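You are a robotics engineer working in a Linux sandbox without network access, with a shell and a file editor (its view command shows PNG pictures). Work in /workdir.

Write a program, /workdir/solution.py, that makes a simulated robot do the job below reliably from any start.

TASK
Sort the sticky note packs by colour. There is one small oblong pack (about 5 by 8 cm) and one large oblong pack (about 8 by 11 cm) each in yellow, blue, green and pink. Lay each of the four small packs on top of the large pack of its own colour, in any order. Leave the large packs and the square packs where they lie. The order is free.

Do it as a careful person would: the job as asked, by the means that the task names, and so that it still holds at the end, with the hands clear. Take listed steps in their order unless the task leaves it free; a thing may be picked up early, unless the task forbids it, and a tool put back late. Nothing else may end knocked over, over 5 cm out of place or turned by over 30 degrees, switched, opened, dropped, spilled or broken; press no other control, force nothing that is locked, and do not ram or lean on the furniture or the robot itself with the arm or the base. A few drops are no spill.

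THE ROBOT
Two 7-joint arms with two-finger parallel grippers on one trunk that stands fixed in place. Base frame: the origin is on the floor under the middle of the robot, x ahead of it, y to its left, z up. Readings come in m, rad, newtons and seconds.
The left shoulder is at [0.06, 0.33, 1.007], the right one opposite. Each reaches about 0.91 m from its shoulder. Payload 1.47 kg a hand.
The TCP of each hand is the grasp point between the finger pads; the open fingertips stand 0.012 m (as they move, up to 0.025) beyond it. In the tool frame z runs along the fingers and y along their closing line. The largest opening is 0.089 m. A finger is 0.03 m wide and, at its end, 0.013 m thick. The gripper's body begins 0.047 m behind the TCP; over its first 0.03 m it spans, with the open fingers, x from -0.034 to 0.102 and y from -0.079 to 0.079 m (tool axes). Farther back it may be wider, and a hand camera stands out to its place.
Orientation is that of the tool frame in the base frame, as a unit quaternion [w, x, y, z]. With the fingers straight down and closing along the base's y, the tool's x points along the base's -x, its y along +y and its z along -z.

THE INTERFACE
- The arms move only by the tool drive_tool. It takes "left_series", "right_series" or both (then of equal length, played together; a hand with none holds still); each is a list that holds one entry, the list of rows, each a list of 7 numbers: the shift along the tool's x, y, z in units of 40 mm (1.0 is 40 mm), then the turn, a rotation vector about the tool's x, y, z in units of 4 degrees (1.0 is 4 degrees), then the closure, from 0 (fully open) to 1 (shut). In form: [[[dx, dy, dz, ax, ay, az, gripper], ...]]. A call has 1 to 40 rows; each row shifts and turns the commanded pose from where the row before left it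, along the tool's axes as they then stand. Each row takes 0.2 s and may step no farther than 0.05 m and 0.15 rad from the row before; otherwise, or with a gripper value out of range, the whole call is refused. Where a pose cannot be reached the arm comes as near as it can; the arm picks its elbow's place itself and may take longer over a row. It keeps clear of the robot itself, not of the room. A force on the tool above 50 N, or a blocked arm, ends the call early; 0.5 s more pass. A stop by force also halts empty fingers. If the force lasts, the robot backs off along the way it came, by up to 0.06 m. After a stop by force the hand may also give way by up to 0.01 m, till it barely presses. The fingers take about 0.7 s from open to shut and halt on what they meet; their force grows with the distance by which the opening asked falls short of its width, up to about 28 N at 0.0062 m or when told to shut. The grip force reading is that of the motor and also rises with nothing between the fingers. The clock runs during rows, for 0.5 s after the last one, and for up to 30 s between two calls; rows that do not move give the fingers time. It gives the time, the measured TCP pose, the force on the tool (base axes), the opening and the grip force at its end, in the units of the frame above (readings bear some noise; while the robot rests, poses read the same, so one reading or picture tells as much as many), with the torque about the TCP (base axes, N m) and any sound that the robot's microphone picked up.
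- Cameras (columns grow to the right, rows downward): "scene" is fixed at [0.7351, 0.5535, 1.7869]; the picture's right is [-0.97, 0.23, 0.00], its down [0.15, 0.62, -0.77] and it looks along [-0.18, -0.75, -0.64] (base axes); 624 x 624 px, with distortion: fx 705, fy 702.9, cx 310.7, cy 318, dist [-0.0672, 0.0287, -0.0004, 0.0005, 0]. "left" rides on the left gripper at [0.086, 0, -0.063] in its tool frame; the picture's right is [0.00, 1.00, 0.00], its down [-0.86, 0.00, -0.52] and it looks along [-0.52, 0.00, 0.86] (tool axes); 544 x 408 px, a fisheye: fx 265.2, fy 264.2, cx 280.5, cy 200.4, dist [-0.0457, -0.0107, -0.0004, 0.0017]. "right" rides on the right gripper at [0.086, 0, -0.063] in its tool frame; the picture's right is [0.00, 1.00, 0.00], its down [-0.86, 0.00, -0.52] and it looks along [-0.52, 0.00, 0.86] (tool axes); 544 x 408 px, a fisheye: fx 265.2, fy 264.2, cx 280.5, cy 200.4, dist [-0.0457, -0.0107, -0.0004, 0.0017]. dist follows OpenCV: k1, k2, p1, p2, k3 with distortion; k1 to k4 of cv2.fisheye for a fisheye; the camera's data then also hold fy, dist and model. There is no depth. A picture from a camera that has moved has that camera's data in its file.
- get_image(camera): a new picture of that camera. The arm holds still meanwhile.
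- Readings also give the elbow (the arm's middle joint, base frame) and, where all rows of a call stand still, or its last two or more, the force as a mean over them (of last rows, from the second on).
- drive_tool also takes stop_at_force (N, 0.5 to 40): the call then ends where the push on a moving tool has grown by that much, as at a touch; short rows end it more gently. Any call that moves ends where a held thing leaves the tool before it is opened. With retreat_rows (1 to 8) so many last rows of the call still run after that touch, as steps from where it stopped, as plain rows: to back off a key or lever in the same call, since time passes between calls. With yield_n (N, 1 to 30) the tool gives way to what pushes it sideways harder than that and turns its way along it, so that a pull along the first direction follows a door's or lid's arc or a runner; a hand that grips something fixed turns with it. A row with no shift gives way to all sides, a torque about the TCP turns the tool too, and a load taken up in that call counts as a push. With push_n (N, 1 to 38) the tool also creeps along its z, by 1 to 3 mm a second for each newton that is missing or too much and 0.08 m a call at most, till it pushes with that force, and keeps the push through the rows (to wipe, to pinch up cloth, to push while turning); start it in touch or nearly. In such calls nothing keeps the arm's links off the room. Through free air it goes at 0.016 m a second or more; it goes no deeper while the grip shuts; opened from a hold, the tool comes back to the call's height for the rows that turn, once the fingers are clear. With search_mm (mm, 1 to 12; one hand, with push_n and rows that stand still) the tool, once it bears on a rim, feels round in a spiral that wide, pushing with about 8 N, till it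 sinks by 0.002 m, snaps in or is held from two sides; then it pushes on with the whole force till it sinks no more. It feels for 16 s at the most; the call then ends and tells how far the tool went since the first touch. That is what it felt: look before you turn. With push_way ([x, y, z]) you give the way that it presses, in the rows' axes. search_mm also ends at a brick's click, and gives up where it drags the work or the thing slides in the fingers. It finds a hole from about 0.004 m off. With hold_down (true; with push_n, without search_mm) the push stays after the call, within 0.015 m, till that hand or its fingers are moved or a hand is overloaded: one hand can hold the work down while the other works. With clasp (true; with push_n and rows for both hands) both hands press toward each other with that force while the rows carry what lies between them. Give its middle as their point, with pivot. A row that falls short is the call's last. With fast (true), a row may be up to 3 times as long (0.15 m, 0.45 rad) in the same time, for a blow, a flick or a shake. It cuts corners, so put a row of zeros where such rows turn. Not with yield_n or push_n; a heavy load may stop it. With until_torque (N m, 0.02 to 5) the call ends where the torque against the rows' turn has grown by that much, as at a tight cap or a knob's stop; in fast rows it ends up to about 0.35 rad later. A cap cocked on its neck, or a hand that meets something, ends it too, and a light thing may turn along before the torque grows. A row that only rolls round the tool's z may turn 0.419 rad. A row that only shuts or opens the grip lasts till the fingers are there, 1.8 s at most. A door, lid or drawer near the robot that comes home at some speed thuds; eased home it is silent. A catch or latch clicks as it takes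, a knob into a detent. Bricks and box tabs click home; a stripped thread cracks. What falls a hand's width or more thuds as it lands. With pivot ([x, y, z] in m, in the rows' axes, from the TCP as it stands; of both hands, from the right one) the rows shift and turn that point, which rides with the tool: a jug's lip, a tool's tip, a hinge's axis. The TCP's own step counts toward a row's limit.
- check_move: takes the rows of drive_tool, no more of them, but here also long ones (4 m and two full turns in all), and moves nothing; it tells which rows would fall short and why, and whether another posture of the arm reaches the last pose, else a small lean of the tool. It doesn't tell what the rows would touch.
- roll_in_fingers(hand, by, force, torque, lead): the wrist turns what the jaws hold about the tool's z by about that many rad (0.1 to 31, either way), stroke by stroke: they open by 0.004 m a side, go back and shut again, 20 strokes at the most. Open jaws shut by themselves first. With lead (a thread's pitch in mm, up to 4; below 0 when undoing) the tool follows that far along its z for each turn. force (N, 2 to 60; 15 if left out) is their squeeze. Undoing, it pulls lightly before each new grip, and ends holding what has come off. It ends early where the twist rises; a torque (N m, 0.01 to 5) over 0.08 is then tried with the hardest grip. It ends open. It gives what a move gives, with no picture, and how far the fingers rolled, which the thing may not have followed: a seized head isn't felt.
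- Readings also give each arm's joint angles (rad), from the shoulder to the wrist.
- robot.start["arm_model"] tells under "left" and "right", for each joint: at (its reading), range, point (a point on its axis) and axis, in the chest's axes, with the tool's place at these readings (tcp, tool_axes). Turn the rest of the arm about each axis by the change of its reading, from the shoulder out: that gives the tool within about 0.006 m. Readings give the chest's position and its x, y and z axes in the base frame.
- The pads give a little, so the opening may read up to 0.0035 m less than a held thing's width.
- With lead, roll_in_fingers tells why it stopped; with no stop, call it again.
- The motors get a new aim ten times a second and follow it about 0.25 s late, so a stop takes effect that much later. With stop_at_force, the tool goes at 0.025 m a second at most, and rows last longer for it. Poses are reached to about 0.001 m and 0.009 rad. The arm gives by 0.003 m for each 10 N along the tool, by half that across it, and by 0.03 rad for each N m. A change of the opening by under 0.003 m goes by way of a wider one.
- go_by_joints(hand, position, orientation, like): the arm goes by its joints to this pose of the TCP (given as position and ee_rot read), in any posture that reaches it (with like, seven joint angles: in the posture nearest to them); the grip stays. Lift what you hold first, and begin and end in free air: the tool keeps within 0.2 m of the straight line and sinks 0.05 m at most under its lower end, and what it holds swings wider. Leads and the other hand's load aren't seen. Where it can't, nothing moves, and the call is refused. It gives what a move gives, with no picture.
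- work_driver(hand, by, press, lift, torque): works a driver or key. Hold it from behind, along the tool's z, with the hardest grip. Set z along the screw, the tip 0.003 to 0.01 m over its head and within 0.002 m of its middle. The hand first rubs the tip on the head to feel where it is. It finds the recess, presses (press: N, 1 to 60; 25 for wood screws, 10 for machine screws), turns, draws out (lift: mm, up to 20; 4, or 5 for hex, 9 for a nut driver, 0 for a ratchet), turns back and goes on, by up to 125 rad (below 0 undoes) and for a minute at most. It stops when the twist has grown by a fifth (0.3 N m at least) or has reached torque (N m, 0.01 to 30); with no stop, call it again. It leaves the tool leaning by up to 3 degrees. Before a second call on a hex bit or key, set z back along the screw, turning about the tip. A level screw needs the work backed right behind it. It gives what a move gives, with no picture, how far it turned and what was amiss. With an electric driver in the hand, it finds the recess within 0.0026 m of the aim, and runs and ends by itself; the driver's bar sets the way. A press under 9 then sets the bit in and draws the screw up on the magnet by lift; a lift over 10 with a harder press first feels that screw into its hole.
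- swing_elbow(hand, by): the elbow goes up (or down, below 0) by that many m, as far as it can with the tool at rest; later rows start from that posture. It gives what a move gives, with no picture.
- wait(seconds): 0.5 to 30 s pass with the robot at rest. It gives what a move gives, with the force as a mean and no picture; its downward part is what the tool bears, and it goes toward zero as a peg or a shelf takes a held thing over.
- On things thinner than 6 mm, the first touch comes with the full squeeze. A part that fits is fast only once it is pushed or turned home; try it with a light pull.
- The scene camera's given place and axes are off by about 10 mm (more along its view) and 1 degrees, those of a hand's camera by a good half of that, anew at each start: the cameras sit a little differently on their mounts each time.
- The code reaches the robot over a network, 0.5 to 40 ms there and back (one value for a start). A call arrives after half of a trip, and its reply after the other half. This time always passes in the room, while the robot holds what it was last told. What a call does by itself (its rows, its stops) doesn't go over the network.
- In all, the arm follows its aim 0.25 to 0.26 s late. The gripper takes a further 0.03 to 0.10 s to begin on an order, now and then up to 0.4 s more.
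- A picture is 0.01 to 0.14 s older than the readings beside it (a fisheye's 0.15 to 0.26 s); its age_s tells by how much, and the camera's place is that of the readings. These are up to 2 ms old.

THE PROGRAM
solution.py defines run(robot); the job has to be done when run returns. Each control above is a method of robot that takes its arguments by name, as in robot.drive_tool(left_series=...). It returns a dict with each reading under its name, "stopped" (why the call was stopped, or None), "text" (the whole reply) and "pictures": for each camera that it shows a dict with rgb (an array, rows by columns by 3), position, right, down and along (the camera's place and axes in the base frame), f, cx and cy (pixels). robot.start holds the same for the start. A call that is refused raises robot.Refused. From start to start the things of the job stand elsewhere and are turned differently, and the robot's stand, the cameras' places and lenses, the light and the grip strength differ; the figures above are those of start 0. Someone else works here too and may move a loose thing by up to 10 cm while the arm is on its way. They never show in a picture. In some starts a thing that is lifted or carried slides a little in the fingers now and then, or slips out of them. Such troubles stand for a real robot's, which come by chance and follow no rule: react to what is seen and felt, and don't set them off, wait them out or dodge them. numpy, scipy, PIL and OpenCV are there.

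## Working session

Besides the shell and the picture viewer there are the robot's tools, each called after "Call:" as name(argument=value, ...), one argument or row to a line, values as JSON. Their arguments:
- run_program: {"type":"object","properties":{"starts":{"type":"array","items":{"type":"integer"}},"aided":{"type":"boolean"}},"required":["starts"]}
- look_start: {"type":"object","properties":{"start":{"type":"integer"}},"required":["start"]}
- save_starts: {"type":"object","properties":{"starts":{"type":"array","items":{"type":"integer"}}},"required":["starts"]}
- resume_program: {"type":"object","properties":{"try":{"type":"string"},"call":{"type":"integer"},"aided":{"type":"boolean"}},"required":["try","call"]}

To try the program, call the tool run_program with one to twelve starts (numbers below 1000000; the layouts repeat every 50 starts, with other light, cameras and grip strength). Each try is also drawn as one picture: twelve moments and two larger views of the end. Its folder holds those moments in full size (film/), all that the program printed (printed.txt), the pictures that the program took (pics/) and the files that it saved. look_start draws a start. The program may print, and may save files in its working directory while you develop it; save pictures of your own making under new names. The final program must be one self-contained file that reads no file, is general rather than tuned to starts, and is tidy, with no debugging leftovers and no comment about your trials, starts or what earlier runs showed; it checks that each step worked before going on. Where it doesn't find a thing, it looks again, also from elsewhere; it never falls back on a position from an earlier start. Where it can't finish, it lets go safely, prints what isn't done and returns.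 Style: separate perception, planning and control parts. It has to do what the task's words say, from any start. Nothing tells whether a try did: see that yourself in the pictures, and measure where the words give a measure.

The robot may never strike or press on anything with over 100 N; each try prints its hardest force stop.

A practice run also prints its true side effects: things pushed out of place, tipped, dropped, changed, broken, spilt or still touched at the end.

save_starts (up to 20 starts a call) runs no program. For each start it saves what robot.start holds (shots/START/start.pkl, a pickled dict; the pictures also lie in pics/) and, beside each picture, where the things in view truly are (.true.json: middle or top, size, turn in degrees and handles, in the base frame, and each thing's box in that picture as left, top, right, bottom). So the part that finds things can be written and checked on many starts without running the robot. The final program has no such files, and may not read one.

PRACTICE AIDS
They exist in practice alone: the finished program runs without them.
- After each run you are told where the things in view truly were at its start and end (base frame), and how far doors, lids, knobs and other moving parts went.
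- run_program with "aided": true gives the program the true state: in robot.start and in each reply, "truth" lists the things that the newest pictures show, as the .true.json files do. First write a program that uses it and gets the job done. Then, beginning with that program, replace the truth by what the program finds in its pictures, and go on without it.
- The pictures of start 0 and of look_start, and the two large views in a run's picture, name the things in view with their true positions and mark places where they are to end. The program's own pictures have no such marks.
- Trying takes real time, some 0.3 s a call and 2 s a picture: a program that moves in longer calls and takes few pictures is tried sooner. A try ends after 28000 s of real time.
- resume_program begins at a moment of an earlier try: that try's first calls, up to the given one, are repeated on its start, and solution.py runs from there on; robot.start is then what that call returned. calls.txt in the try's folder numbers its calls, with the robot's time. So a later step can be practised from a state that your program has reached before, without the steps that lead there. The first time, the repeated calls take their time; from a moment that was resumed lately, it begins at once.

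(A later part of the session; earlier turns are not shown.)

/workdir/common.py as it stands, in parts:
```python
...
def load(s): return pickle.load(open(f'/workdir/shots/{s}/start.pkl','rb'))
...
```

```bash
cd /workdir && sed -n 330,600p src/e_control.py; cat hook.py exp_drop.py build.sh tr.sh t_elbow.py
```

```text
                try:
                    view = self.look_at(target, **wishes)
                except Setback:
                    continue
                self.observe(view)
                if kind == "small" and self.world.find(kind, colour) is None:
                    self.world.recover(view, colour, target)
                if self.world.find(kind, colour) is not None:
                    break
        return self.world.find(kind, colour)

    def check_stack(self, colour):
        """Look at a stack from the side, where the upper pack's edge shows; returns whether it is right."""
        for aside in (0.09, -0.09, 0.0):
            small, large = self.world.find("small", colour), self.world.find("large", colour)
            if small is None or large is None:
                return False
            if small in self.observe(self.look_at(large.xy, self.CLOSE_HEIGHT, aside=aside)):
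                return self.world.stack_error(colour) < self.NEAT
        self.world.packs = self.world.others(small)
        return False

    # ---- handling a pack ----

    def next_step(self, small, large):
        for step in itertools.islice(self.planner.steps(small, large, self.active), 60):
            if not any(hand == step.hand and np.abs(step.pose - pose).max() < 0.005 for hand, pose in self.failed_poses):
                return step
        return None

    def approach(self, small, large):
        """Hover over the pack until a fresh look and the plan agree; returns the step to take, if there is one."""
        looked = False
        for _ in range(4):
            step = self.next_step(small, large)
            if step is None:
                return None
            arm = self.use(step.hand)
            hover = self.planner.hover(step.hand, step.pose)
            if looked and np.linalg.norm(hover[:3] - arm.aim[:3]) < 0.035 and abs(hover[3] - arm.aim[3]) < 0.35:
                return step
            try:
                self.travel(arm, hover, MAX_OPENING)
            except Setback:
                self.failed_poses.append((step.hand, step.pose))
                raise
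            looked = small in self.observe(arm.look())
            if not looked:
                self.world.packs = self.world.others(small)
            if not looked or large not in self.world.packs:
                raise Setback("a pack is no longer where it was")
        return step

    def descend(self, arm, step, depth, rest=()):
        """Feel down to `depth` under the step's pose; returns by how much the fingertips stopped above that pose."""
        drawn_in = (PINCH[2] - fingertip_reach(step.opening)) * -tool_frame(step.pose)[1][2, 2]
        path = [moved(step.pose, -0.008 * direction(step.pose[3]), up=0.03), moved(step.pose, up=0.016 - drawn_in)]
        if not arm.can_follow([*path, step.pose, *rest]):
            raise Setback("the arm cannot reach the pack this way")
        arm.choose_opening(step.opening)
        arm.move(path, 0.06)
        if not arm.feel_down(moved(step.pose, up=-depth - drawn_in)):
            return None
        return arm.pose[2] + drawn_in - step.pose[2]

    def back_off(self, arm):
        home = 0.025 * self.planner.homeward(arm.hand, arm.aim)
        arm.move([moved(arm.aim, up=0.012), moved(arm.aim, home, up=0.05)], 0.08)

    def slide(self, arm, step, small):
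        touch = self.descend(arm, step, 0.006, [step.end])
        try:
            if touch is None or abs(touch) > 0.006:
                raise Setback("the fingertips did not meet the pack's top")
            for pack in self.planner.supports(small):
                pack.dragged += np.linalg.norm((step.end - step.pose)[:2])
            arm.slide_to(arm.aim + step.end - step.pose)
            small.pose, small.grain = small.pose + step.end - step.pose, np.inf
        finally:
            self.back_off(arm)

    def pick(self, arm, grasp, small):
        """Grip the pack and lift it; returns the tool poses passed on the way up."""
        touch = self.descend(arm, grasp, 0.003, self.planner.lifted(grasp))
        rise = 0.0 if touch is None else touch + 0.0008
        if rise > 0.0045:
            self.back_off(arm)
            raise Setback("a finger landed on something")
        arm.move([moved(grasp.pose, up=rise)], 0.02)
        arm.set_fingers(GRIP_WIDTH - 0.025)
        if not arm.gripping:
            arm.set_fingers(grasp.opening)
            self.back_off(arm)
            raise Setback("the fingers did not close on the pack")
        arm.grip = grasp.grip
        self.world.packs.remove(small)
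        arm.move(self.planner.lifted(grasp), 0.08)

    def look_in_hand(self, arm, colour):
        """See how the pack sits in the fingers now, and update the map round it."""
        view = arm.look()
        guess = Pack(colour, "small", arm.grip.pack_at(arm.pose))
        fit = fit_pack(view, guess, np.array([0.006, 0.006, 0.004, 0.02, 0.03, 0.1]), reaches=(0.012, 0.006, 0.003, 0.0015))
        if not arm.gripping:
            arm.grip = None
            raise Slipped("the pack slipped out of the fingers")
        if fit.firm:
            pitch = fit.pack.pose[5]
            arm.grip = Grip(pitch - arm.pose[5], (arm.pose[:3] - fit.pack.pose[:3]) @ turned(*arm.pose[3:5], pitch))
        return self.observe(view, [fit.pack if fit.firm else guess])

    def carry(self, arm, goal):
        halt = self.planner.stand_off(goal)
        for path in itertools.islice(self.planner.carry_paths(arm.hand, arm.grip, arm.aim, halt), 8):
            if arm.can_follow(path):
                return arm.travel(path[1:], 0.16)
        raise Setback("no clear way to carry the pack")

    def bring_to_large(self, arm, colour):
        """Carry the pack until its large pack is seen just ahead; returns the pose to lay it down in."""
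        seen = False
        for _ in range(5):
            large = self.world.find("large", colour)
            if large is None:
                break
            cost, goal = self.planner.placement(arm.hand, arm.grip, large, leeway=7 * DEG)
            if np.isinf(cost) or self.world.above(large):
                raise Setback("the pack cannot be laid on its large pack with this grip")
            held, halt = arm.grip.pack_at(arm.aim), self.planner.stand_off(goal)
            if seen and np.linalg.norm(held[:2] - halt[:2]) < 0.06 and abs(held[3] - halt[3]) < 0.5:
                return goal
            self.carry(arm, goal)
            seen = self.world.find("large", colour) in self.look_in_hand(arm, colour)
        raise Setback("the large pack is no longer where it was")

    def lay_down(self, arm, colour, goal):
        """Lower the pack until it touches, and let go."""
        grip = arm.grip
        path = self.planner.lowering(grip, arm.aim, goal)
        if not (self.planner.is_clear(arm.hand, path) and arm.can_follow([*path, grip.tool_at(goal)])):
            raise Setback("no clear way to the pack's place")
        arm.move(path[1:], 0.08)
        arm.feel_down(moved(grip.tool_at(goal), up=-0.006))
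        self.release(arm, colour)

    def release(self, arm, colour):
        pack = Pack(colour, "small", arm.grip.pack_at(arm.pose))
        arm.grip = None
        arm.set_fingers(arm.opening + 0.016)
        self.world.packs.append(self.world.resting(pack, self.world.packs))
        self.last_seen["small", colour] = pack.xy
        self.back_off(arm)

    def set_down_nearby(self, arm, colour):
        """Put the held pack down, at the nearest free spot if there is one."""
        held = Pack(colour, "small", arm.grip.pack_at(arm.aim))
        shifts = [length * direction(way) for length in np.arange(0, 0.2, 0.02) for way in np.arange(0, 360, 30) * DEG]
        for shift in shifts:
            there = held.at([*(held.xy + shift), self.world.height + CARRY_HEIGHT + THICKNESS, held.heading, 0, 0])
            if self.world.shelf.carries(there.xy) and self.planner.is_free(there, 0.02):
                path = [arm.aim, arm.grip.tool_at(there.pose), moved(arm.grip.tool_at(there.pose), up=0.008 - CARRY_HEIGHT)]
                if self.planner.is_clear(arm.hand, path) and arm.can_follow(path):
                    arm.move(path[1:], 0.08)
                    break
        arm.feel_down(np.r_[arm.aim[:2], self.world.height - 0.003, arm.aim[3:]])
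        self.release(arm, colour)

    def transfer(self, arm, step, small):
        colour = small.colour
        try:
            try:
                self.pick(arm, step.grasp, small)
                if step.spot is None:
                    self.lay_down(arm, colour, self.bring_to_large(arm, colour))
                else:
                    self.carry(arm, step.spot)
                    self.look_in_hand(arm, colour)
                    if not self.planner.is_free(small.at(step.spot), 0.01):
                        raise Setback("the spot for the pack is no longer free")
                    self.lay_down(arm, colour, step.spot)
            except Setback:
                if arm.grip is not None:
                    self.set_down_nearby(arm, colour)
                raise
        except Slipped:
            self.last_seen["small", colour] = arm.pose[:2]
            raise

    def sort(self, colour):
        """Work on one small pack until it lies on its large pack; returns whether it does."""
        for _ in range(self.ATTEMPTS):
            step = None
            try:
                if self.world.stack_error(colour) < self.NEAT and self.check_stack(colour):
                    return True
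                large, small = self.locate("large", colour), self.locate("small", colour)
                if small is None or large is None:
                    print(f"{colour}: a pack cannot be found")
                    return False
                if self.world.stack_error(colour) < self.NEAT:
                    continue
                if self.world.above(small) or any(p is not small for p in self.world.above(large)):
                    print(f"{colour}: another pack lies in the way")
                    return False
                step = self.approach(small, large)
                if step is None:
                    print(f"{colour}: no way to take hold of the small pack")
                    return False
                if isinstance(step, Slide):
                    self.slide(self.arms[step.hand], step, small)
                else:
                    self.transfer(self.arms[step.hand], step, small)
            except Slipped as slip:
                print(f"{colour}: {slip}")
            except Setback as setback:
                print(f"{colour}: {setback}")
                if step is not None:
                    self.failed_poses.append((step.hand, step.pose))
        return False

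    # ---- the whole job ----

    def order(self):
        """The far end of the row first, so that no pack is carried past a finished stack."""
        def place(colour):
            large = self.world.find("large", colour)
            return np.inf if large is None else self.world.shelf.along(large.xy)
        return sorted(COLOURS, key=place)

    def work(self):
        self.survey()
        for _ in range(self.ROUNDS):
            for colour in self.order():
                if colour not in self.done and self.sort(colour):
                    self.done.add(colour)
            self.done = {colour for colour in reversed(self.order()) if colour in self.done and self.check_stack(colour)}
            if len(self.done) == len(COLOURS):
                return
            self.failed_poses.clear()

    def finish(self):
        """Let go of anything held, draw the hands clear and say what is left undone."""
        for arm in self.arms.values():
            try:
                if arm.grip is not None:
                    arm.feel_down(np.r_[arm.aim[:2], self.world.height - 0.003, arm.aim[3:]])
                    arm.grip = None
                    arm.set_fingers(arm.opening + 0.016)
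                if self.world.shelf is not None:
                    self.park(arm)
            except Setback as setback:
                print(f"The {arm.hand} hand could not be drawn back: {setback}")
        missing = [colour for colour in COLOURS if colour not in self.done]
        if missing:
            print("Not done: no small pack was seen on its large pack for " + ", ".join(missing) + ".")
        else:
            print("Done: each small pack lies on the large pack of its colour.")


def run(robot):
    job = Job(robot)
    try:
        job.work()
    except Setback as setback:
        print(f"Stopped: {setback}")
    finally:
        job.finish()


# ---------------- development hook (never part of the final file) ----------------
import copy as _copy, pickle as _pickle, time as _time, traceback as _tb
_run = run
_T = open("trace.txt", "w")
_LOG = []
_S = dict(t=0.0, depth=0, truth=None, n=0, calls=0)
_SZ = {(0.109,0.079):'pink',(0.108,0.079):'green',(0.111,0.079):'blue',(0.104,0.079):'yellow',(0.079,0.059):'pink',(0.079,0.055):'blue'}
def _f(x):
    if isinstance(x, np.ndarray) and x.shape == (6,):
        return "[%.3f %.3f %.4f|%.0f %.0f %.0f]" % (*x[:3], *(x[3:] / DEG))
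    if isinstance(x, np.ndarray): return str(x.round(3))
    if isinstance(x, Pack): return f"{x.kind}-{x.colour}{_f(x.pose)}"
    if isinstance(x, Arm): return x.hand
    if isinstance(x, Transfer): return f"Transfer({x.hand} L{x.grasp.grip.lean/DEG:.0f} p{(x.grasp.grip.pinch*1000).round(1)} op{x.opening} c{x.grasp.cost:.1f} {_f(x.pose)} spot={_f(x.spot)})"
    if isinstance(x, Slide): return f"Slide({x.hand} {_f(x.pose)}->{_f(x.end)})"
    if isinstance(x, View): return f"view#{getattr(x,'n','?')}"
    if isinstance(x, Grasp): return "grasp"
    if isinstance(x, (list, tuple)): return "[" + " ".join(_f(y) if not isinstance(y, Pack) else y.kind[:2] + y.colour[0] for y in x) + "]"
    if isinstance(x, float): return f"{x:.4f}"
    return str(x)
def _say(s):
    _T.write(f"{_S['t']:6.1f} c{_S['calls']:<4d}" + " " * _S['depth'] + s + "\n"); _T.flush()
class _Proxy:
    def __init__(s, r): s.r = r; s.start = r.start; s.Refused = r.Refused
    def __getattr__(s, name):
        def call(**kw):
            _S['calls'] += 1
            rep = getattr(s.r, name)(**kw)
            _S['t'] = rep.get('time_s', _S['t'])
            if name == 'get_image': _S['truth'] = rep.get('truth'); _S['pic'] = rep['pictures'][kw['camera']]; _S['cam'] = kw['camera']
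            if rep.get('stopped'): _say(f"! {name} stopped: {rep['stopped'][:90]}")
            if name == 'check_move' and 'fall short' in rep['text']: _say("! check: " + rep['text'][:300].replace("\n", " "))
            _LOG.append(('call', name, kw, {k: v for k, v in rep.items() if k not in ('pictures', 'truth')}))
            return rep
        return call
def _errors(packs):
    T = _S['truth']
    if not T: return ''
    T = T['things'] if isinstance(T, dict) else T
    out = []
    for p in packs:
        c = [t for t in T if 'sticky' in t['name'] and t['name'].split()[0] == p.kind]
        if not c: out.append(f"{p.kind[:2]}{p.colour[0]}?"); continue
        t = min(c, key=lambda t: np.hypot(*(p.xy - t['centre'][:2])))
        out.append(f"{p.kind[:2]}{p.colour[0]}:{1000*np.hypot(*(p.xy - t['centre'][:2])):.0f}/{1000*(p.pose[2]-.005-t['centre'][2]):.0f}/{wrap(p.heading/DEG-t['yaw'],90):.0f}")
    return ' '.join(out)
def _trace(cls, name):
    f = getattr(cls, name)
    def g(self, *a, **k):
        _say(f"> {name}({', '.join([_f(x) for x in a] + [f'{n}={_f(v)}' for n, v in k.items()])})"); _S['depth'] += 1; t0 = _time.process_time()
        try:
            r = f(self, *a, **k)
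        except Setback as e:
            _S['depth'] -= 1; _say(f"< {name} RAISED {e}"); raise
        _S['depth'] -= 1
        dt = _time.process_time() - t0
        if r is not None or dt > 5: _say(f"< {name} {_f(r)}" + (f" cpu{dt:.0f}" if dt > 2 else ""))
        return r
    setattr(cls, name, g)
_vi = View.__init__
def _vinit(self, picture, mount, tool=None, opening=None):
    _vi(self, picture, mount, tool, opening); self.n = _S['n']; _S['n'] += 1
    _LOG.append(('view', self.n, dict(picture=picture, mount=mount, tool=tool, opening=opening, truth=_S['truth'])))
View.__init__ = _vinit
_up = World.update
def _update(self, view, held=()):
    before = _copy.deepcopy(self)
    r = _up(self, view, held)
    _LOG.append(('update', view.n, dict(before=before.__dict__ | dict(packs=[p.__dict__ for p in before.packs], shelf=before.shelf.__dict__), held=[p.__dict__ for p in held], after=[_copy.deepcopy(p.__dict__) for p in self.packs], mount=view.mount.__dict__)))
    gone = {(p.kind, p.colour) for p in before.packs if p.kind != 'square'} - {(p.kind, p.colour) for p in self.packs}
    _say(f"update view#{view.n} n={len(self.packs)} {_errors(list(r) + list(held)) or _f(r)}" + (f" GONE {gone}" if gone else ""))
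    return r
World.update = _update
for _n in "travel park look_at calibrate sketch survey check_stack next_step descend slide pick look_in_hand carry bring_to_large lay_down release set_down_nearby sort".split(): _trace(Job, _n)
_trace(World, "recover")
_ji = Job.__init__
def _jinit(self, robot): _ji(self, robot); _S['job'] = self
Job.__init__ = _jinit
def run(robot):
    t0 = _time.process_time()
    try:
        _run(_Proxy(robot))
    except Exception:
        print(_tb.format_exc()[-1500:]); _say(_tb.format_exc())
    finally:
        w = _S['job'].world
        _say(f"height {w.height:.4f} " + " ".join(f"{h}:{np.round(a.mount.turn,4)} {np.round(a.mount.shift,4)} {a.mount.bloom:.2f}" for h, a in _S['job'].arms.items()))
        if w.shelf: _say(str({k: _f(v) for k, v in w.shelf.__dict__.items()}))
        for e in _LOG:
            if e[0] == 'view': e[2]['mount'] = dict(e[2]['mount'].__dict__)
        _pickle.dump(_LOG, open("log.pkl", "wb"))
        print(f"t={_S['t']:.0f}s cpu={_time.process_time()-t0:.0f}s calls={_S['calls']} views={_S['n']} h={w.height:.4f}")

def _drops(self):
    self.survey()
    rng=np.random.default_rng(int(abs(self.robot.start['left_position'][0])*1e4))
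    w=self.world;pl=self.planner
    for colour in self.order():
        for k in range(6):
            try:
                large,small=self.locate("large",colour),self.locate("small",colour)
                if small is None or large is None: print('lost',colour);break
                step=self.approach(small,large)
                if not isinstance(step,Transfer): print('no step',colour);break
                arm=self.arms[step.hand];self.pick(arm,step.grasp,small)
                if k==5: self.lay_down(arm,colour,self.bring_to_large(arm,colour));self.check_stack(colour);break
                sq=min([p for p in w.packs if p.kind=='square' and p.colour==colour],key=lambda p:np.linalg.norm(p.xy-large.xy))
                for _ in range(200):
                    base=[sq,sq,large,sq,large][k]
                    xy=base.xy+rng.uniform(0.005,.06)*direction(rng.uniform(0,6.3))
                    goal=arm.reach.outward(np.r_[xy,w.height+.042,w.shelf.facing+rng.uniform(-.7,.7),0,0])
                    if .055<w.shelf.depth(xy)<.235 and w.shelf.along(xy)>.06 and pl.strain(arm.hand,arm.grip.tool_at(goal))<1: break
                self.carry(arm,goal)
                arm.move([arm.grip.tool_at(goal)],.1)
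                arm.grip=None;arm.set_fingers(.08)
                raise Slipped('x')
            except Slipped:
                spot=arm.pose[:2];self.last_seen['small',colour]=spot
                for aside in (0,.1,-.1):
                    v=self.look_at(spot,.2,aside=aside)
                    _LOG.append(('drop',v.n,dict(colour=colour,spot=spot)))
                    w.packs=[p for p in w.packs if (p.kind,p.colour)!=('small',colour)]
                    self.observe(v)
                if w.find('small',colour) is None:
                    T=[t for t in _S['truth'] if t['name'].startswith('small st')]
                    t=min(T,key=lambda t:np.hypot(*(t['centre'][:2]-spot)))
                    w.packs.append(w.resting(Pack(colour,'small',np.array([*t['centre'][:2],.93,t['yaw']*DEG,0,0])),w.packs))
            except Setback as e: print(colour,e)
Job.work=_drops
#!/bin/sh
cd /workdir
cat src/[a-e]_*.py > solution.py
[ "$1" = dev ] && cat hook.py >> solution.py
python3 -c "import ast;ast.parse(open('solution.py').read())"
#!/bin/sh
# tr.sh run from to : condensed trace between robot times
grep -v -e "> next_step" -e "> travel" -e "> descend" -e "< look_at" -e "< look_in_hand" -e "> bring_to" -e "changed by as much" -e "> carry" -e "> look_in" -e "> release" -e "> pick" -e "< bring_to" -e "> park" runs/$1/trace.txt | awk -v a=${2:-0} -v b=${3:-9999} '$1>=a && $1<=b' | cut -c1-${W:-190}
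import pickle,sys,numpy as np
np.set_printoptions(linewidth=200,suppress=True)
L=pickle.load(open(sys.argv[1]+'/log.pkl','rb'));h=sys.argv[2];a,b=int(sys.argv[3]),int(sys.argv[4]);n=0
for e in L:
    if e[0]=='call':
        n+=1
        r=e[3]
        if e[1]=='drive_tool' and h+'_series' in e[2] and a<=n<=b and len(e[2][h+'_series'][0])>2:
            print(n,r['time_s'],len(e[2][h+'_series'][0]),np.round(r[h+'_position'],2),'elb',np.round(r[h+'_elbow'],2),np.round(np.degrees(r[h+'_joint angles'])).astype(int),np.round(r[h+'_ft_force']),(r['stopped'] or '')[30:70])
```

```bash
cd /workdir && ls runs && grep -n -e "!" -e RAISED runs/011_start20/trace.txt | grep -v "changed by as much" | cut -c1-330 | head -50
```

```text
003_start1
004_start1
005_start26
006_start1
006_start18
006_start3
006_start9
007_start3
008_start1
008_start14
008_start17
008_start25
008_start26
008_start9
009_start9
010_start3
011_start12
011_start18
011_start20
011_start3
316: 501.0 c469  ! go_by_joints stopped: stopped (left hand): the arm was blocked (forearm on something outside); the commanded pos
317: 501.0 c469 < carry RAISED stopped (left hand): the arm was blocked (forearm on something outside); the commanded pose is now the measured one
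320: 503.7 c472   ! go_by_joints stopped: stopped (left hand): the arm was blocked (forearm on something outside); the commanded pos
321: 503.7 c472  < travel RAISED stopped (left hand): the arm was blocked (forearm on something outside); the commanded pose is now the measured one
323: 506.3 c475   ! go_by_joints stopped: stopped (left hand): the arm was blocked (forearm on something outside); the commanded pos
324: 506.3 c475  < travel RAISED stopped (left hand): the arm was blocked (forearm on something outside); the commanded pose is now the measured one
326: 508.9 c478   ! go_by_joints stopped: stopped (left hand): the arm was blocked (forearm on something outside); the commanded pos
327: 508.9 c478  < travel RAISED stopped (left hand): the arm was blocked (forearm on something outside); the commanded pose is now the measured one
329: 511.5 c481   ! go_by_joints stopped: stopped (left hand): the arm was blocked (forearm on something outside); the commanded pos
330: 511.5 c481  < travel RAISED stopped (left hand): the arm was blocked (forearm on something outside); the commanded pose is now the measured one
332: 514.1 c484   ! go_by_joints stopped: stopped (left hand): the arm was blocked (forearm on something outside); the commanded pos
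333: 514.1 c484  < travel RAISED stopped (left hand): the arm was blocked (forearm on something outside); the commanded pose is now the measured one
334: 514.1 c484 < look_at RAISED no place to look from
337: 516.8 c487   ! go_by_joints stopped: stopped (left hand): the arm was blocked (forearm on something outside); the commanded pos
338: 516.8 c487  < travel RAISED stopped (left hand): the arm was blocked (forearm on something outside); the commanded pose is now the measured one
340: 520.2 c490   ! go_by_joints stopped: stopped (left hand): the arm was blocked (forearm on something outside); the commanded pos
341: 520.2 c490  < travel RAISED stopped (left hand): the arm was blocked (forearm on something outside); the commanded pose is now the measured one
343: 522.9 c493   ! go_by_joints stopped: stopped (left hand): the arm was blocked (forearm on something outside); the commanded pos
344: 522.9 c493  < travel RAISED stopped (left hand): the arm was blocked (forearm on something outside); the commanded pose is now the measured one
346: 526.3 c497   ! go_by_joints stopped: stopped (left hand): the arm was blocked (forearm on something outside); the commanded pos
347: 526.3 c497  < travel RAISED stopped (left hand): the arm was blocked (forearm on something outside); the commanded pose is now the measured one
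349: 529.7 c501   ! go_by_joints stopped: stopped (left hand): the arm was blocked (forearm on something outside); the commanded pos
350: 529.7 c501  < travel RAISED stopped (left hand): the arm was blocked (forearm on something outside); the commanded pose is now the measured one
351: 529.7 c501 < look_at RAISED no place to look from
354: 533.2 c505   ! go_by_joints stopped: stopped (left hand): the arm was blocked (forearm on something outside); the commanded pos
355: 533.2 c505  < travel RAISED stopped (left hand): the arm was blocked (forearm on something outside); the commanded pose is now the measured one
357: 536.7 c509   ! go_by_joints stopped: stopped (left hand): the arm was blocked (forearm on something outside); the commanded pos
358: 536.7 c509  < travel RAISED stopped (left hand): the arm was blocked (forearm on something outside); the commanded pose is now the measured one
360: 540.2 c513   ! go_by_joints stopped: stopped (left hand): the arm was blocked (forearm on something outside); the commanded pos
361: 540.2 c513  < travel RAISED stopped (left hand): the arm was blocked (forearm on something outside); the commanded pose is now the measured one
363: 544.6 c519  < travel RAISED the pack slipped out of the fingers
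370: 568.5 c543  ! go_by_joints stopped: stopped (left hand): the arm was blocked (forearm on something outside); the commanded pos
371: 568.5 c543 < travel RAISED stopped (left hand): the arm was blocked (forearm on something outside); the commanded pose is now the measured one
375: 573.5 c550  ! go_by_joints stopped: stopped (left hand): the arm was blocked (forearm on something outside); the commanded pos
376: 573.5 c550 < travel RAISED stopped (left hand): the arm was blocked (forearm on something outside); the commanded pose is now the measured one
380: 578.6 c557  ! go_by_joints stopped: stopped (left hand): the arm was blocked (forearm on something outside); the commanded pos
381: 578.6 c557 < travel RAISED stopped (left hand): the arm was blocked (forearm on something outside); the commanded pose is now the measured one
439: 677.1 c665  ! check: left hand would fall short: row 4, 5, 6 (row 4: joint 7 at its end (1 is at the shoulder); short by 0.01 m and 0.192 rad; another posture of the arm reaches the last pose)
440: 677.1 c666  ! check: left hand would fall short: row 4, 5 (row 4: joint 7 at its end (1 is at the shoulder); short by 0.021 m and 0.209 rad; another posture of the arm reaches the last pose)
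441: 677.1 c667  ! check: left hand would fall short: row 5, 6 (row 5: joint 7 at its end (1 is at the shoulder); short by 0.016 m and 0.227 rad; another posture of the arm reaches the last pose)
442: 677.1 c668  ! check: left hand would fall short: row 4, 5, 6 (row 4: joint 7 at its end (1 is at the shoulder); short by 0.004 m and 0.157 rad; another posture of the arm reaches the last pose)
443: 677.1 c669  ! check: left hand would fall short: row 4, 5, 6, 7 (row 4: joint 7 at its end (1 is at the shoulder); short by 0.001 m and 0.14 rad; another posture of the arm reaches the last pose)
444: 677.1 c670  ! check: left hand would fall short: row 5, 6 (row 5: joint 7 at its end (1 is at the shoulder); short by 0.008 m and 0.262 rad; another posture of the arm reaches the last pose)
445: 677.1 c671  ! check: left hand would fall short: row 6, 7 (row 6: joint 7 at its end (1 is at the shoulder); short by 0.002 m and 0.297 rad; another posture of the arm reaches the last pose)
446: 677.1 c672  ! check: left hand would fall short: row 4, 5, 6, 7 (row 4: joint 7 at its end (1 is at the shoulder); short by 0.01 m and 0.192 rad; another posture of the arm reaches the last pose)
447: 677.1 c672 < carry RAISED no clear way to carry the pack
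450: 678.5 c674  < travel RAISED the pack slipped out of the fingers
486: 737.1 c733  ! check: left hand would fall short: row 5, 6 (row 5: joint 7 at its end (1 is at the shoulder); short by 0.022 m and 0.0 rad; another posture of the arm reaches the last pose)
487: 737.1 c734  ! check: left hand would fall short: row 5 (row 5: joint 7 at its end (1 is at the shoulder); short by 0.032 m and 0.07 rad; another posture of the arm reaches the last pose)
488: 737.1 c735  ! check: left hand would fall short: row 5 (row 5: joint 7 at its end (1 is at the shoulder); short by 0.028 m and 0.087 rad; another posture of the arm reaches the last pose)
```

```bash
cd /workdir && python3 - <<'E'
import pickle,numpy as np
s=pickle.load(open('shots/20/start.pkl','rb'))
np.set_printoptions(precision=3,suppress=True,linewidth=200)
for h in ('left','right'):
    m=s['arm_model'][h]
    for k in m: print(h,k,np.array(m[k]) if k!='range' else np.degrees(m[k]).round().tolist())
E
```

```text
left at [-1.088 -0.471  0.521  1.961  0.228  1.596  2.533]
left range [[-175.0, 175.0], [-116.0, 118.0], [-175.0, 175.0], [-3.0, 181.0], [-175.0, 175.0], [-95.0, 178.0], [-175.0, 175.0]]
left point [[ 0.06   0.33   0.   ]
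 [ 0.06   0.33   0.   ]
 [-0.002  0.212  0.261]
 [ 0.04   0.236  0.282]
 [ 0.33   0.416  0.366]
 [ 0.33   0.416  0.366]
 [ 0.392  0.46   0.269]]
left axis [[ 0.     0.    -1.   ]
 [-0.885  0.465  0.   ]
 [ 0.211  0.402 -0.891]
 [-0.562  0.796  0.226]
 [-0.82  -0.572 -0.025]
 [-0.572  0.82  -0.   ]
 [ 0.     0.     1.   ]]
left slides [False False False False False False False]
left tcp [0.392 0.46  0.119]
left tool_axes [[-1.  0.  0.]
 [ 0.  1. -0.]
 [ 0. -0. -1.]]
right at [ 0.822 -0.1    0.08   1.508  0.008  1.733 -2.238]
right range [[-175.0, 175.0], [-116.0, 118.0], [-175.0, 175.0], [-3.0, 181.0], [-175.0, 175.0], [-95.0, 178.0], [-175.0, 175.0]]
right point [[ 0.06  -0.33   0.   ]
 [ 0.06  -0.33   0.   ]
 [ 0.04  -0.351  0.291]
 [ 0.072 -0.31   0.297]
 [ 0.273 -0.054  0.429]
 [ 0.273 -0.054  0.429]
 [ 0.32   0.005  0.332]]
right axis [[ 0.     0.     1.   ]
 [-0.733  0.68   0.   ]
 [-0.068 -0.073  0.995]
 [-0.785  0.62  -0.008]
 [ 0.611  0.775  0.162]
 [-0.785  0.619  0.   ]
 [ 0.     0.    -1.   ]]
right slides [False False False False False False False]
right tcp [0.32  0.005 0.182]
right tool_axes [[-1.  0.  0.]
 [ 0.  1.  0.]
 [ 0.  0. -1.]]
```

```bash
cd /workdir && cat > t_j.py <<'E'
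import pickle,sys,numpy as np
np.set_printoptions(linewidth=220,suppress=True)
L=pickle.load(open('runs/'+sys.argv[1]+'/log.pkl','rb'));h=sys.argv[2];a,b=int(sys.argv[3]),int(sys.argv[4]);n=0
for e in L:
    if e[0]=='call':
        n+=1
        r=e[3]
        if a<=n<=b and (e[1]=='drive_tool' and h+'_series' in e[2] and len(e[2][h+'_series'][0])>2 or e[1] in('go_by_joints','swing_elbow')):
            print(n,e[1][:2],r['time_s'],np.round(r[h+'_position'],2),'elb',np.round(r[h+'_elbow'],2),np.round(np.degrees(r[h+'_joint angles'])).astype(int),(r['stopped'] or '')[30:60], np.round(np.degrees(e[2]['like'])).astype(int) if 'like' in e[2] else '')
E
python3 t_j.py 011_start20 left 0 475 | cut -c1-190 | awk 'NR<=25 || NR%4==0 || $1>420'
```

```text
3 go 9.1 [0.39 0.46 1.13] elb [0.04 0.23 1.29] [-62 -27  30 112  13  91 145]  [  -8  -16  -11   88   -3  108 -124]
4 go 10.3 [0.39 0.46 1.13] elb [0.02 0.27 1.29] [-41 -23  15 113   6  90 153]  [-41 -23  15 113   6  90 153]
6 dr 13.3 [0.49 0.27 1.13] elb [0.08 0.31 1.3 ] [-20  -6  30  96  -6  92 102]  
7 go 14.8 [0.49 0.27 1.13] elb [0.08 0.32 1.31] [  5  -5   7  96  -9  92 105]  [ 13  -5   0  96  -9  92 105]
8 dr 16.9 [0.54 0.16 1.14] elb [0.13 0.3  1.3 ] [ 12   3  14  88 -15  84  69]  
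12 dr 21.8 [0.55 0.21 1.09] elb [0.07 0.34 1.3 ] [ 16  -8 -12 112  28  62 -71]  
16 dr 25.0 [0.44 0.2  1.14] elb [-0.13  0.32  1.24] [  1 -50  14 148  23  34 -17]  
20 dr 34.6 [0.55 0.18 1.18] elb [0.02 0.3  1.3 ] [ -8 -19  21 114  12  49  -8]  
21 go 35.8 [0.55 0.18 1.18] elb [0.02 0.34 1.31] [ 15 -18   1 115   1  48  -1]  [ 17 -18   0 114   0  48   0]
25 dr 39.5 [0.5  0.49 1.18] elb [-0.02  0.33  1.29] [ -5 -26 -12 120  -9  51   7]  
29 dr 43.3 [0.17 0.6  1.18] elb [-0.15  0.21  1.17] [-34 -65 -13 138 -27  74  25]  
33 dr 52.6 [0.19 0.65 1.  ] elb [-0.12  0.2   1.21] [-42 -57 -24 164 -42  41  36]  
34 go 53.9 [0.19 0.65 1.  ] elb [-0.05  0.16  1.22] [-58 -54  -9 166 -20  34  20]  [-58 -54  -9 166 -20  34  20]
38 dr 56.8 [0.2  0.68 0.96] elb [-0.02  0.21  1.26] [-61 -39 -10 166 -24  19  22]  
39 dr 59.4 [0.2  0.68 0.94] elb [-0.01  0.22  1.27] [-63 -36  -9 168 -25  14  23] the force on the tool changed  
42 dr 62.6 [0.2  0.68 0.98] elb [-0.03  0.2   1.26] [-59 -42 -11 164 -22  24  21]  
44 dr 68.0 [0.5  0.26 0.98] elb [-0.03  0.28  1.29] [-15 -28  27 153   4  18  17]  
45 go 69.2 [0.5  0.26 0.98] elb [-0.02  0.32  1.29] [  2 -25   8 153 -18  19  33]  [  3 -25   7 152 -20  20  34]
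46 dr 70.6 [0.48 0.14 0.98] elb [-0.   0.3  1.3] [ -1 -21  30 145 -23  26  55]  
47 go 71.8 [0.48 0.14 0.98] elb [0.02 0.34 1.3 ] [ 19 -18  10 144 -36  30  65]  [ 22 -18   7 144 -38  30  66]
48 dr 72.9 [0.46 0.04 0.98] elb [0.05 0.31 1.3 ] [ 21  -9  21 133 -39  38  78]  
49 go 74.0 [0.46 0.04 0.98] elb [0.06 0.32 1.31] [ 38  -8   6 133 -43  39  80]  [ 44  -8   0 133 -44  40  81]
50 dr 75.4 [0.53 0.06 0.98] elb [0.1 0.3 1.3] [ 34  -1   2 126 -42  36  73]  
53 dr 78.4 [0.47 0.09 1.02] elb [0.03 0.4  1.3 ] [ 50 -24 -20 144 -19  23  14]  
54 go 79.6 [0.47 0.09 1.02] elb [0.01 0.37 1.3 ] [ 32 -22  -1 145  -1  22   1]  [ 30 -22   0 145   0  22   0]
66 dr 90.3 [0.5  0.06 1.02] elb [0.04 0.31 1.3 ] [ 16 -11  21 133 -40  32  69]  
75 dr 100.9 [0.53 0.07 0.98] elb [0.09 0.31 1.3 ] [ 32  -3   2 130 -51  30  78]  
85 dr 109.9 [0.5  0.16 1.02] elb [0.02 0.39 1.29] [ 40 -23 -20 144  -1  23 -12]  
95 go 120.1 [0.52 0.03 1.01] elb [0.09 0.31 1.3 ] [ 33  -4   5 126 -46  34  73]  [ 39  -4   0 126 -46  34  74]
106 dr 132.8 [0.63 0.03 0.98] elb [0.17 0.27 1.28] [ 30  13  -3 116 -20  12  26]  
121 dr 144.6 [0.6  0.04 1.01] elb [0.13 0.29 1.29] [ 31   5  -2 121 -21  16  26]  
132 dr 157.1 [0.51 0.02 0.98] elb [0.08 0.31 1.3 ] [ 18  -4  16 138  -3   6   5]  
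144 dr 167.0 [ 0.46 -0.02  1.03] elb [0.07 0.32 1.3 ] [ 47  -7  -7 123   5  39 -13]  
158 dr 180.1 [0.49 0.04 0.98] elb [0.04 0.28 1.3 ] [-14 -12  50 137 -51  20  81]  
165 dr 188.1 [0.55 0.08 1.02] elb [0.08 0.32 1.3 ] [ 30  -7  -3 131  -1  21   1]  
178 dr 199.3 [0.59 0.05 1.01] elb [0.12 0.29 1.3 ] [ 26   4   6 118 -42  27  61]  
188 dr 210.1 [0.52 0.04 0.98] elb [0.08 0.31 1.3 ] [ 25  -5   7 134 -44  16  57]  
197 dr 219.5 [0.57 0.14 1.02] elb [0.07 0.32 1.3 ] [ 14  -8   5 131  15  23 -21]  
207 dr 231.5 [0.64 0.62 0.94] elb [0.18 0.39 1.27] [-29  18   4 113  65  13 -78]  
214 dr 240.6 [0.49 0.19 0.98] elb [-0.04  0.26  1.28] [-19 -31  47 158  27   4   3]  
219 go 246.3 [0.47 0.13 0.98] elb [-0.    0.36  1.3 ] [ 25 -23   2 151 -61  19  78]  [ 27 -22   0 151 -62  20  79]
229 go 255.4 [0.42 0.26 1.02] elb [-0.11  0.35  1.25] [  8 -47   0 160  19  35 -30]  [  8 -47   0 160  19  35 -31]
240 go 266.8 [0.44 0.13 1.01] elb [-0.05  0.36  1.28] [ 19 -33  13 155 -39  21  61]  [ 20 -32  11 155 -41  22  63]
251 go 278.4 [0.47 0.09 0.98] elb [0.06 0.32 1.31] [ 34  -8  11 134 -55  52 105]  [ 34  -8  10 134 -55  52 105]
261 dr 288.4 [0.41 0.26 1.02] elb [-0.11  0.45  1.22] [ 30 -54 -23 162 -15  37  -6]  
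271 dr 297.8 [0.42 0.08 1.02] elb [-0.05  0.33  1.28] [ 12 -31  29 148 -21  31  57]  
278 dr 306.7 [0.46 0.12 0.97] elb [0.06 0.32 1.3 ] [ 43  -9   2 135 -55  57 111]  
287 go 317.8 [0.58 0.13 0.98] elb [0.1  0.31 1.3 ] [ 38  -1 -17 131 -63  17  77]  [ 21  -1   0 131 -63  16  77]
292 dr 322.7 [0.52 0.15 1.02] elb [0.04 0.39 1.3 ] [ 52 -20 -31 140 -23  23  17]  
302 dr 332.5 [0.52 0.05 1.02] elb [0.05 0.3  1.3 ] [  1 -10  30 132  -5  22  15]  
312 dr 343.2 [0.57 0.13 0.97] elb [0.1  0.31 1.3 ] [ 20  -1   1 132 -88  16 102]  
319 dr 351.7 [0.47 0.14 0.98] elb [0.04 0.33 1.3 ] [ 27 -14  10 138 -48  46  94]  
328 go 361.3 [0.42 0.27 1.02] elb [-0.12  0.36  1.24] [  8 -48  -3 160  14  35 -28]  [  8 -48  -3 161  15  35 -28]
338 go 371.7 [0.43 0.11 1.02] elb [-0.04  0.35  1.29] [ 19 -29  19 147 -34  33  67]  [ 20 -28  18 147 -35  33  68]
345 dr 379.4 [0.48 0.15 0.95] elb [0.05 0.32 1.3 ] [ 26 -11  12 141 -61  45 108]  
353 go 388.0 [0.53 0.21 0.98] elb [0.06 0.44 1.28] [ 66 -26 -55 151   0   4 -31]  [ 66 -26 -55 151   1   4 -32]
358 dr 394.2 [0.63 0.15 0.98] elb [0.14 0.3  1.29] [ 17   6   1 123  60  15 -73]  
373 dr 405.6 [0.59 0.18 1.01] elb [0.09 0.32 1.3 ] [ 16  -6  -2 130  40  22 -56]  
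384 go 417.3 [0.51 0.15 0.98] elb [0.03 0.34 1.31] [ 18 -16   3 146 -43  16  58]  [ 22 -16   0 146 -46  17  59]
393 dr 426.6 [0.57 0.25 1.02] elb [0.05 0.35 1.3 ] [ 25 -13 -17 136   7  22 -17]  
404 dr 436.9 [0.64 0.52 0.97] elb [0.16 0.37 1.29] [-21  10  -4 116  60  34 -88]  
411 dr 445.6 [0.49 0.3  0.98] elb [0.02 0.24 1.29] [ -38  -23   58  139  141  -15 -107]  
419 dr 454.0 [0.4  0.28 1.02] elb [0.02 0.45 1.28] [  59  -34  -28  138  140  -46 -136]  
421 go 455.9 [0.4  0.28 1.02] elb [-0.    0.41  1.29] [  40  -29  -18  135  155  -41 -152]  [  12  -27   -2  134  177  -38 -176]
422 go 456.8 [0.4  0.28 1.02] elb [-0.    0.41  1.29] [  42  -30  -19  135  153  -41 -150]  [  16  -27   -4  134  174  -38 -173]
423 go 457.6 [0.4  0.28 1.02] elb [-0.01  0.4   1.29] [  39  -29  -17  135  155  -41 -153]  [  16  -27   -5  134  174  -38 -173]
426 go 460.3 [0.4  0.28 1.02] elb [-0.01  0.41  1.29] [  41  -30  -18  135  154  -41 -151]  [  12  -27   -2  134  177  -38 -177]
427 go 461.1 [0.4  0.28 1.02] elb [-0.01  0.41  1.29] [  39  -29  -17  135  156  -41 -153]  [  16  -27   -5  134  174  -38 -173]
428 go 461.9 [0.4  0.28 1.02] elb [-0.    0.41  1.29] [  41  -30  -18  135  154  -41 -151]  [  12  -27   -2  134  177  -38 -177]
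429 go 462.8 [0.4  0.28 1.02] elb [-0.01  0.4   1.29] [  39  -29  -17  135  155  -41 -153]  [  16  -27   -5  134  174  -38 -173]
431 dr 463.9 [0.4  0.38 1.02] elb [-0.02  0.49  1.25] [  53  -43  -40  136  140  -47 -156]  
432 go 464.7 [0.4  0.38 1.02] elb [-0.01  0.5   1.24] [  56  -45  -41  137  137  -49 -152]  [  37  -34  -35  134  158  -42 -175]
433 go 465.4 [0.4  0.38 1.02] elb [-0.01  0.5   1.24] [  58  -46  -41  137  135  -50 -151]  [  39  -35  -36  134  155  -42 -172]
434 go 466.4 [0.4  0.38 1.02] elb [-0.02  0.46  1.26] [  44  -38  -37  134  149  -44 -166]  [  40  -36  -36  134  154  -43 -171]
435 go 467.2 [0.4  0.38 1.02] elb [-0.02  0.46  1.26] [  46  -39  -38  135  147  -45 -164]  [  31  -32  -33  133  163  -41 -181]
438 go 469.8 [0.4  0.38 1.02] elb [-0.02  0.48  1.25] [  50  -41  -39  135  144  -46 -160]  [  33  -33  -33  133  162  -41 -180]
439 go 470.6 [0.4  0.38 1.02] elb [-0.02  0.48  1.25] [  52  -42  -40  136  141  -47 -157]  [  35  -33  -34  133  160  -41 -177]
440 go 471.4 [0.4  0.38 1.02] elb [-0.01  0.49  1.25] [  55  -44  -41  136  138  -49 -154]  [  37  -34  -35  133  158  -42 -175]
441 go 472.2 [0.4  0.38 1.02] elb [-0.01  0.5   1.24] [  56  -45  -41  137  136  -49 -152]  [  39  -35  -35  134  156  -42 -173]
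443 dr 474.2 [0.4  0.22 1.02] elb [0.03 0.41 1.29] [  61  -26  -20  135  141  -45 -126]  
444 go 476.2 [0.4  0.22 1.02] elb [0.01 0.38 1.3 ] [  38  -23   -6  133  155  -41 -141]  [  33  -23   -3  132  158  -40 -145]
449 dr 481.0 [0.43 0.26 1.01] elb [-0.01  0.32  1.29] [ 10 -22  29 145 126 -35 -86]  
450 go 482.4 [0.43 0.26 1.01] elb [0.02 0.36 1.3 ] [ 42 -20   2 147 114 -44 -74]  [ 45 -20   0 148 113 -45 -74]
454 dr 485.8 [0.46 0.27 0.96] elb [0.05 0.34 1.3 ] [ 37 -12   3 152  97 -37 -57]  
455 dr 488.1 [0.46 0.27 0.95] elb [0.06 0.33 1.3 ] [ 36 -10   4 155  91 -37 -48]  
458 dr 491.2 [0.46 0.27 0.98] elb [0.06 0.34 1.3 ] [ 39 -11  -7 136 127 -37 -96]  
460 dr 492.6 [0.46 0.3  0.98] elb [0.04 0.43 1.29] [  58  -27  -40  137  139  -28 -147]  
461 go 493.6 [0.46 0.3  0.98] elb [0.03 0.42 1.29] [  53  -25  -38  136  146  -27 -155]  [  48  -23  -35  135  154  -25 -163]
462 go 494.4 [0.46 0.3  0.98] elb [0.04 0.42 1.29] [  55  -25  -38  136  144  -27 -153]  [  43  -22  -33  134  160  -25 -170]
463 go 495.2 [0.46 0.3  0.98] elb [0.04 0.43 1.29] [  57  -26  -39  137  141  -28 -149]  [  45  -22  -34  135  158  -25 -168]
464 go 496.1 [0.46 0.3  0.98] elb [0.03 0.41 1.29] [  52  -24  -37  135  149  -26 -158]  [  47  -23  -34  135  155  -25 -164]
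465 dr 497.4 [0.47 0.33 0.98] elb [0.1  0.58 1.17] [  87  -61  -64  129  126  -50 -176]  
467 go 499.2 [0.47 0.36 0.98] elb [0.14 0.61 1.05] [  98  -88  -56  130  105  -75 -167]  [ 100  -91  -54  130  103  -79 -165]
468 go 500.0 [0.47 0.36 0.98] elb [0.14 0.61 1.05] [  97  -86  -56  130  107  -73 -167]  [ 108 -102  -49  131   96  -90 -163]
469 go 501.0 [0.47 0.36 0.98] elb [0.15 0.61 1.04] [ 100  -90  -54  130  104  -78 -166] as blocked (forearm on somethi [ 107 -100  -49  131   97  -89 -163]
470 go 501.9 [0.47 0.36 0.98] elb [0.14 0.61 1.05] [  98  -88  -56  130  105  -76 -166]  [ 110 -103  -48  131   95  -92 -163]
471 go 502.7 [0.47 0.36 0.98] elb [0.14 0.61 1.06] [  96  -85  -57  130  107  -73 -167]  [ 108 -101  -49  131   96  -91 -163]
472 go 503.7 [0.47 0.36 0.98] elb [0.15 0.61 1.04] [ 100  -91  -54  130  104  -79 -165] as blocked (forearm on somethi [ 107 -100  -50  131   97  -89 -163]
473 go 504.5 [0.47 0.36 0.98] elb [0.15 0.61 1.05] [  98  -88  -55  130  105  -76 -166]  [ 110 -103  -47  131   95  -93 -163]
474 go 505.3 [0.47 0.36 0.98] elb [0.14 0.61 1.06] [  97  -85  -56  130  107  -73 -167]  [ 108 -101  -48  131   96  -91 -163]
475 go 506.3 [0.46 0.36 0.98] elb [0.15 0.61 1.04] [ 100  -91  -54  130  104  -79 -165] as blocked (forearm on somethi [ 107  -99  -49  131   97  -89 -163]
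```

```bash
cd /workdir && for r in 3 12 18; do echo == $r; grep -n -e "!" -e RAISED runs/011_start$r/trace.txt | grep -v "changed by as much" | cut -c1-200 | awk '{k=$3 $4 $5 $6 $7; if(k!=p)print; p=k}' | head -14; done; python3 t_j.py 011_start3 left 0 2000 | tail -22 | cut -c1-150
```

```text
== 3
423: 693.7 c658  ! check: left hand would fall short: row 3, 4, 5 (row 3: joint 7 at its end (1 is at the shoulder); short by 0.036 m and 0.157 rad; another posture of the arm reaches the last pose)
424: 693.7 c659  ! check: left hand would fall short: row 4, 5 (row 4: joint 7 at its end (1 is at the shoulder); short by 0.026 m and 0.07 rad; another posture of the arm reaches the last pose)
425: 693.7 c660  ! check: left hand would fall short: row 4, 5 (row 4: joint 7 at its end (1 is at the shoulder); short by 0.008 m and 0.035 rad; another posture of the arm reaches the last pose)
426: 693.7 c661  ! check: left hand would fall short: row 3, 4, 5, 6 (row 3: joint 6, 7 at its end (1 is at the shoulder); short by 0.012 m and 0.122 rad; another posture of the arm reaches the last p
427: 693.7 c662  ! check: left hand would fall short: row 3, 4, 5, 6, 7 (row 3: joint 6, 7 at its end (1 is at the shoulder); short by 0.002 m and 0.14 rad; another posture of the arm reaches the last
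428: 693.7 c663  ! check: left hand would fall short: row 6 (row 6: joint 7 at its end (1 is at the shoulder); short by 0.017 m and 0.157 rad; another posture of the arm reaches the last pose)
429: 693.7 c664  ! check: left hand would fall short: row 7 (row 7: joint 7 at its end (1 is at the shoulder); short by 0.001 m and 0.122 rad; another posture of the arm reaches the last pose)
430: 693.7 c665  ! check: left hand would fall short: row 3, 4, 5 (row 3: joint 7 at its end (1 is at the shoulder); short by 0.036 m and 0.14 rad; another posture of the arm reaches the last pose)
431: 693.7 c665 < carry RAISED no clear way to carry the pack
434: 695.2 c667  < travel RAISED the pack slipped out of the fingers
491: 819.9 c809  ! check: left hand would fall short: row 4, 5, 6 (row 4: joint 7 at its end (1 is at the shoulder); short by 0.045 m and 0.244 rad; another posture of the arm reaches the last pose)
492: 819.9 c810  ! check: left hand would fall short: row 3, 4 (row 3: joint 7 at its end (1 is at the shoulder); short by 0.016 m and 0.052 rad; another posture of the arm reaches the last pose)
493: 819.9 c811  ! check: left hand would fall short: row 4, 5 (row 4: joint 7 at its end (1 is at the shoulder); short by 0.016 m and 0.07 rad; another posture of the arm reaches the last pose)
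494: 819.9 c812  ! check: left hand would fall short: row 4, 5, 6, 7 (row 4: joint 7 at its end (1 is at the shoulder); short by 0.017 m and 0.209 rad; another posture of the arm reaches the last pose
== 12
42:  81.4 c58   ! drive_tool stopped: stopped in row 7 (left hand): the held thing left the tool; the commanded pose is now the 
43:  81.4 c58  < carry RAISED the pack slipped out of the fingers
94: 168.4 c138 < carry RAISED no clear way to carry the pack
97: 170.1 c140  < travel RAISED the pack slipped out of the fingers
288: 455.0 c413 < carry RAISED the pack slipped out of the fingers
423: 684.7 c639 < carry RAISED the pack slipped out of the fingers
513: 807.9 c761  < carry RAISED the pack slipped out of the fingers
514: 807.9 c761 < bring_to_large RAISED the pack slipped out of the fingers
529: 817.5 c775   ! check: left hand would fall short: row 6 (row 6: joint 6 at its end (1 is at the shoulder); short by 0.016 m and 0.017 rad; another posture of the arm reaches the last pose)
530: 817.5 c776   ! check: left hand would fall short: row 6, 7 (row 6: joint 6 at its end (1 is at the shoulder); short by 0.038 m and 0.052 rad; another posture of the arm reaches the last pose)
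531: 817.5 c777   ! check: left hand would fall short: row 7 (row 7: joint 6 at its end (1 is at the shoulder); short by 0.018 m and 0.035 rad; another posture of the arm reaches the last pose)
532: 817.5 c778   ! check: left hand would fall short: row 7, 8 (row 7: joint 6 at its end (1 is at the shoulder); short by 0.041 m and 0.07 rad; another posture of the arm reaches the last pose)
533: 817.5 c779   ! check: left hand would fall short: row 7, 8, 9 (row 7: joint 5, 6 at its end (1 is at the shoulder); short by 0.032 m and 0.07 rad; another posture of the arm reaches the last pose
534: 817.5 c779  < travel RAISED no clear way there
== 18
903 dr 899.0 [0.72 0.38 0.95] elb [0.31 0.29 1.17] [   8   46   -2   58  147  -49 -122]  
908 dr 904.0 [0.62 0.38 0.98] elb [0.17 0.36 1.28] [ -26   13   28  102  159  -27 -159]  
909 go 904.9 [0.62 0.38 0.98] elb [0.17 0.36 1.28] [ -26   13   28  102  159  -27 -159]  [  -7   12    3  101  175  -27 -174]
910 go 905.6 [0.62 0.38 0.98] elb [0.17 0.36 1.28] [ -26   13   28  102  159  -27 -159]  [  -7   12    3  101  175  -26 -174]
911 go 906.5 [0.62 0.38 0.98] elb [0.17 0.36 1.28] [ -26   13   28  102  159  -27 -159]  [  -7   12    3  101  175  -26 -174]
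912 go 907.3 [0.62 0.38 0.98] elb [0.17 0.36 1.28] [ -26   13   28  102  159  -27 -159]  [  -7   12    3  101  175  -26 -174]
916 dr 911.0 [0.73 0.39 0.97] elb [0.27 0.39 1.2 ] [ -23   40   37   70  138  -40 -151]  
917 dr 912.9 [0.73 0.39 0.96] elb [0.27 0.38 1.21] [ -23   39   36   72  138  -38 -150] the force on the tool changed  
919 dr 915.1 [0.7  0.39 1.01] elb [0.25 0.39 1.23] [ -28   34   41   74  141  -43 -153]  
920 go 916.1 [0.7  0.39 1.01] elb [0.25 0.38 1.23] [ -22   32   30   72  151  -41 -159]  [ -19   32   26   72  155  -41 -162]
921 go 917.0 [0.7  0.39 1.01] elb [0.25 0.38 1.23] [ -24   33   34   73  148  -42 -157]  [ -11   30   11   71  168  -39 -171]
922 go 917.8 [0.7  0.39 1.01] elb [0.25 0.38 1.23] [ -26   34   38   73  144  -43 -155]  [ -15   31   17   71  163  -40 -168]
923 go 918.6 [0.7  0.39 1.01] elb [0.25 0.38 1.23] [ -22   32   30   72  151  -41 -159]  [ -18   31   24   72  157  -40 -163]
925 dr 919.8 [0.67 0.48 1.02] elb [0.24 0.44 1.22] [ -43   39   53   67  143  -53 -168]  
926 go 920.6 [0.67 0.48 1.02] elb [0.24 0.43 1.22] [ -40   37   45   67  150  -51 -171]  [ -37   36   40   66  155  -50 -175]
927 go 921.4 [0.67 0.48 1.02] elb [0.24 0.43 1.22] [ -40   37   46   67  150  -51 -171]  [ -32   34   28   66  165  -49 -181]
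928 go 922.2 [0.67 0.48 1.02] elb [0.24 0.44 1.22] [ -41   38   49   67  146  -52 -169]  [ -32   34   29   66  165  -49 -181]
929 go 923.0 [0.67 0.48 1.02] elb [0.24 0.44 1.21] [ -43   39   53   68  142  -52 -167]  [ -36   35   37   66  158  -50 -176]
932 go 925.4 [0.67 0.48 1.02] elb [0.24 0.43 1.22] [ -39   36   44   67  151  -51 -172]  [ -37   36   40   66  155  -50 -175]
933 go 926.2 [0.67 0.48 1.02] elb [0.24 0.43 1.22] [ -41   37   47   67  148  -51 -171]  [ -31   33   27   66  166  -49 -181]
934 go 927.0 [0.67 0.48 1.02] elb [0.24 0.44 1.22] [ -42   38   51   67  145  -52 -169]  [ -32   34   30   66  164  -49 -180]
935 go 927.8 [0.67 0.48 1.02] elb [0.24 0.44 1.21] [ -43   39   54   68  142  -53 -167]  [ -36   35   38   66  157  -50 -176]
```

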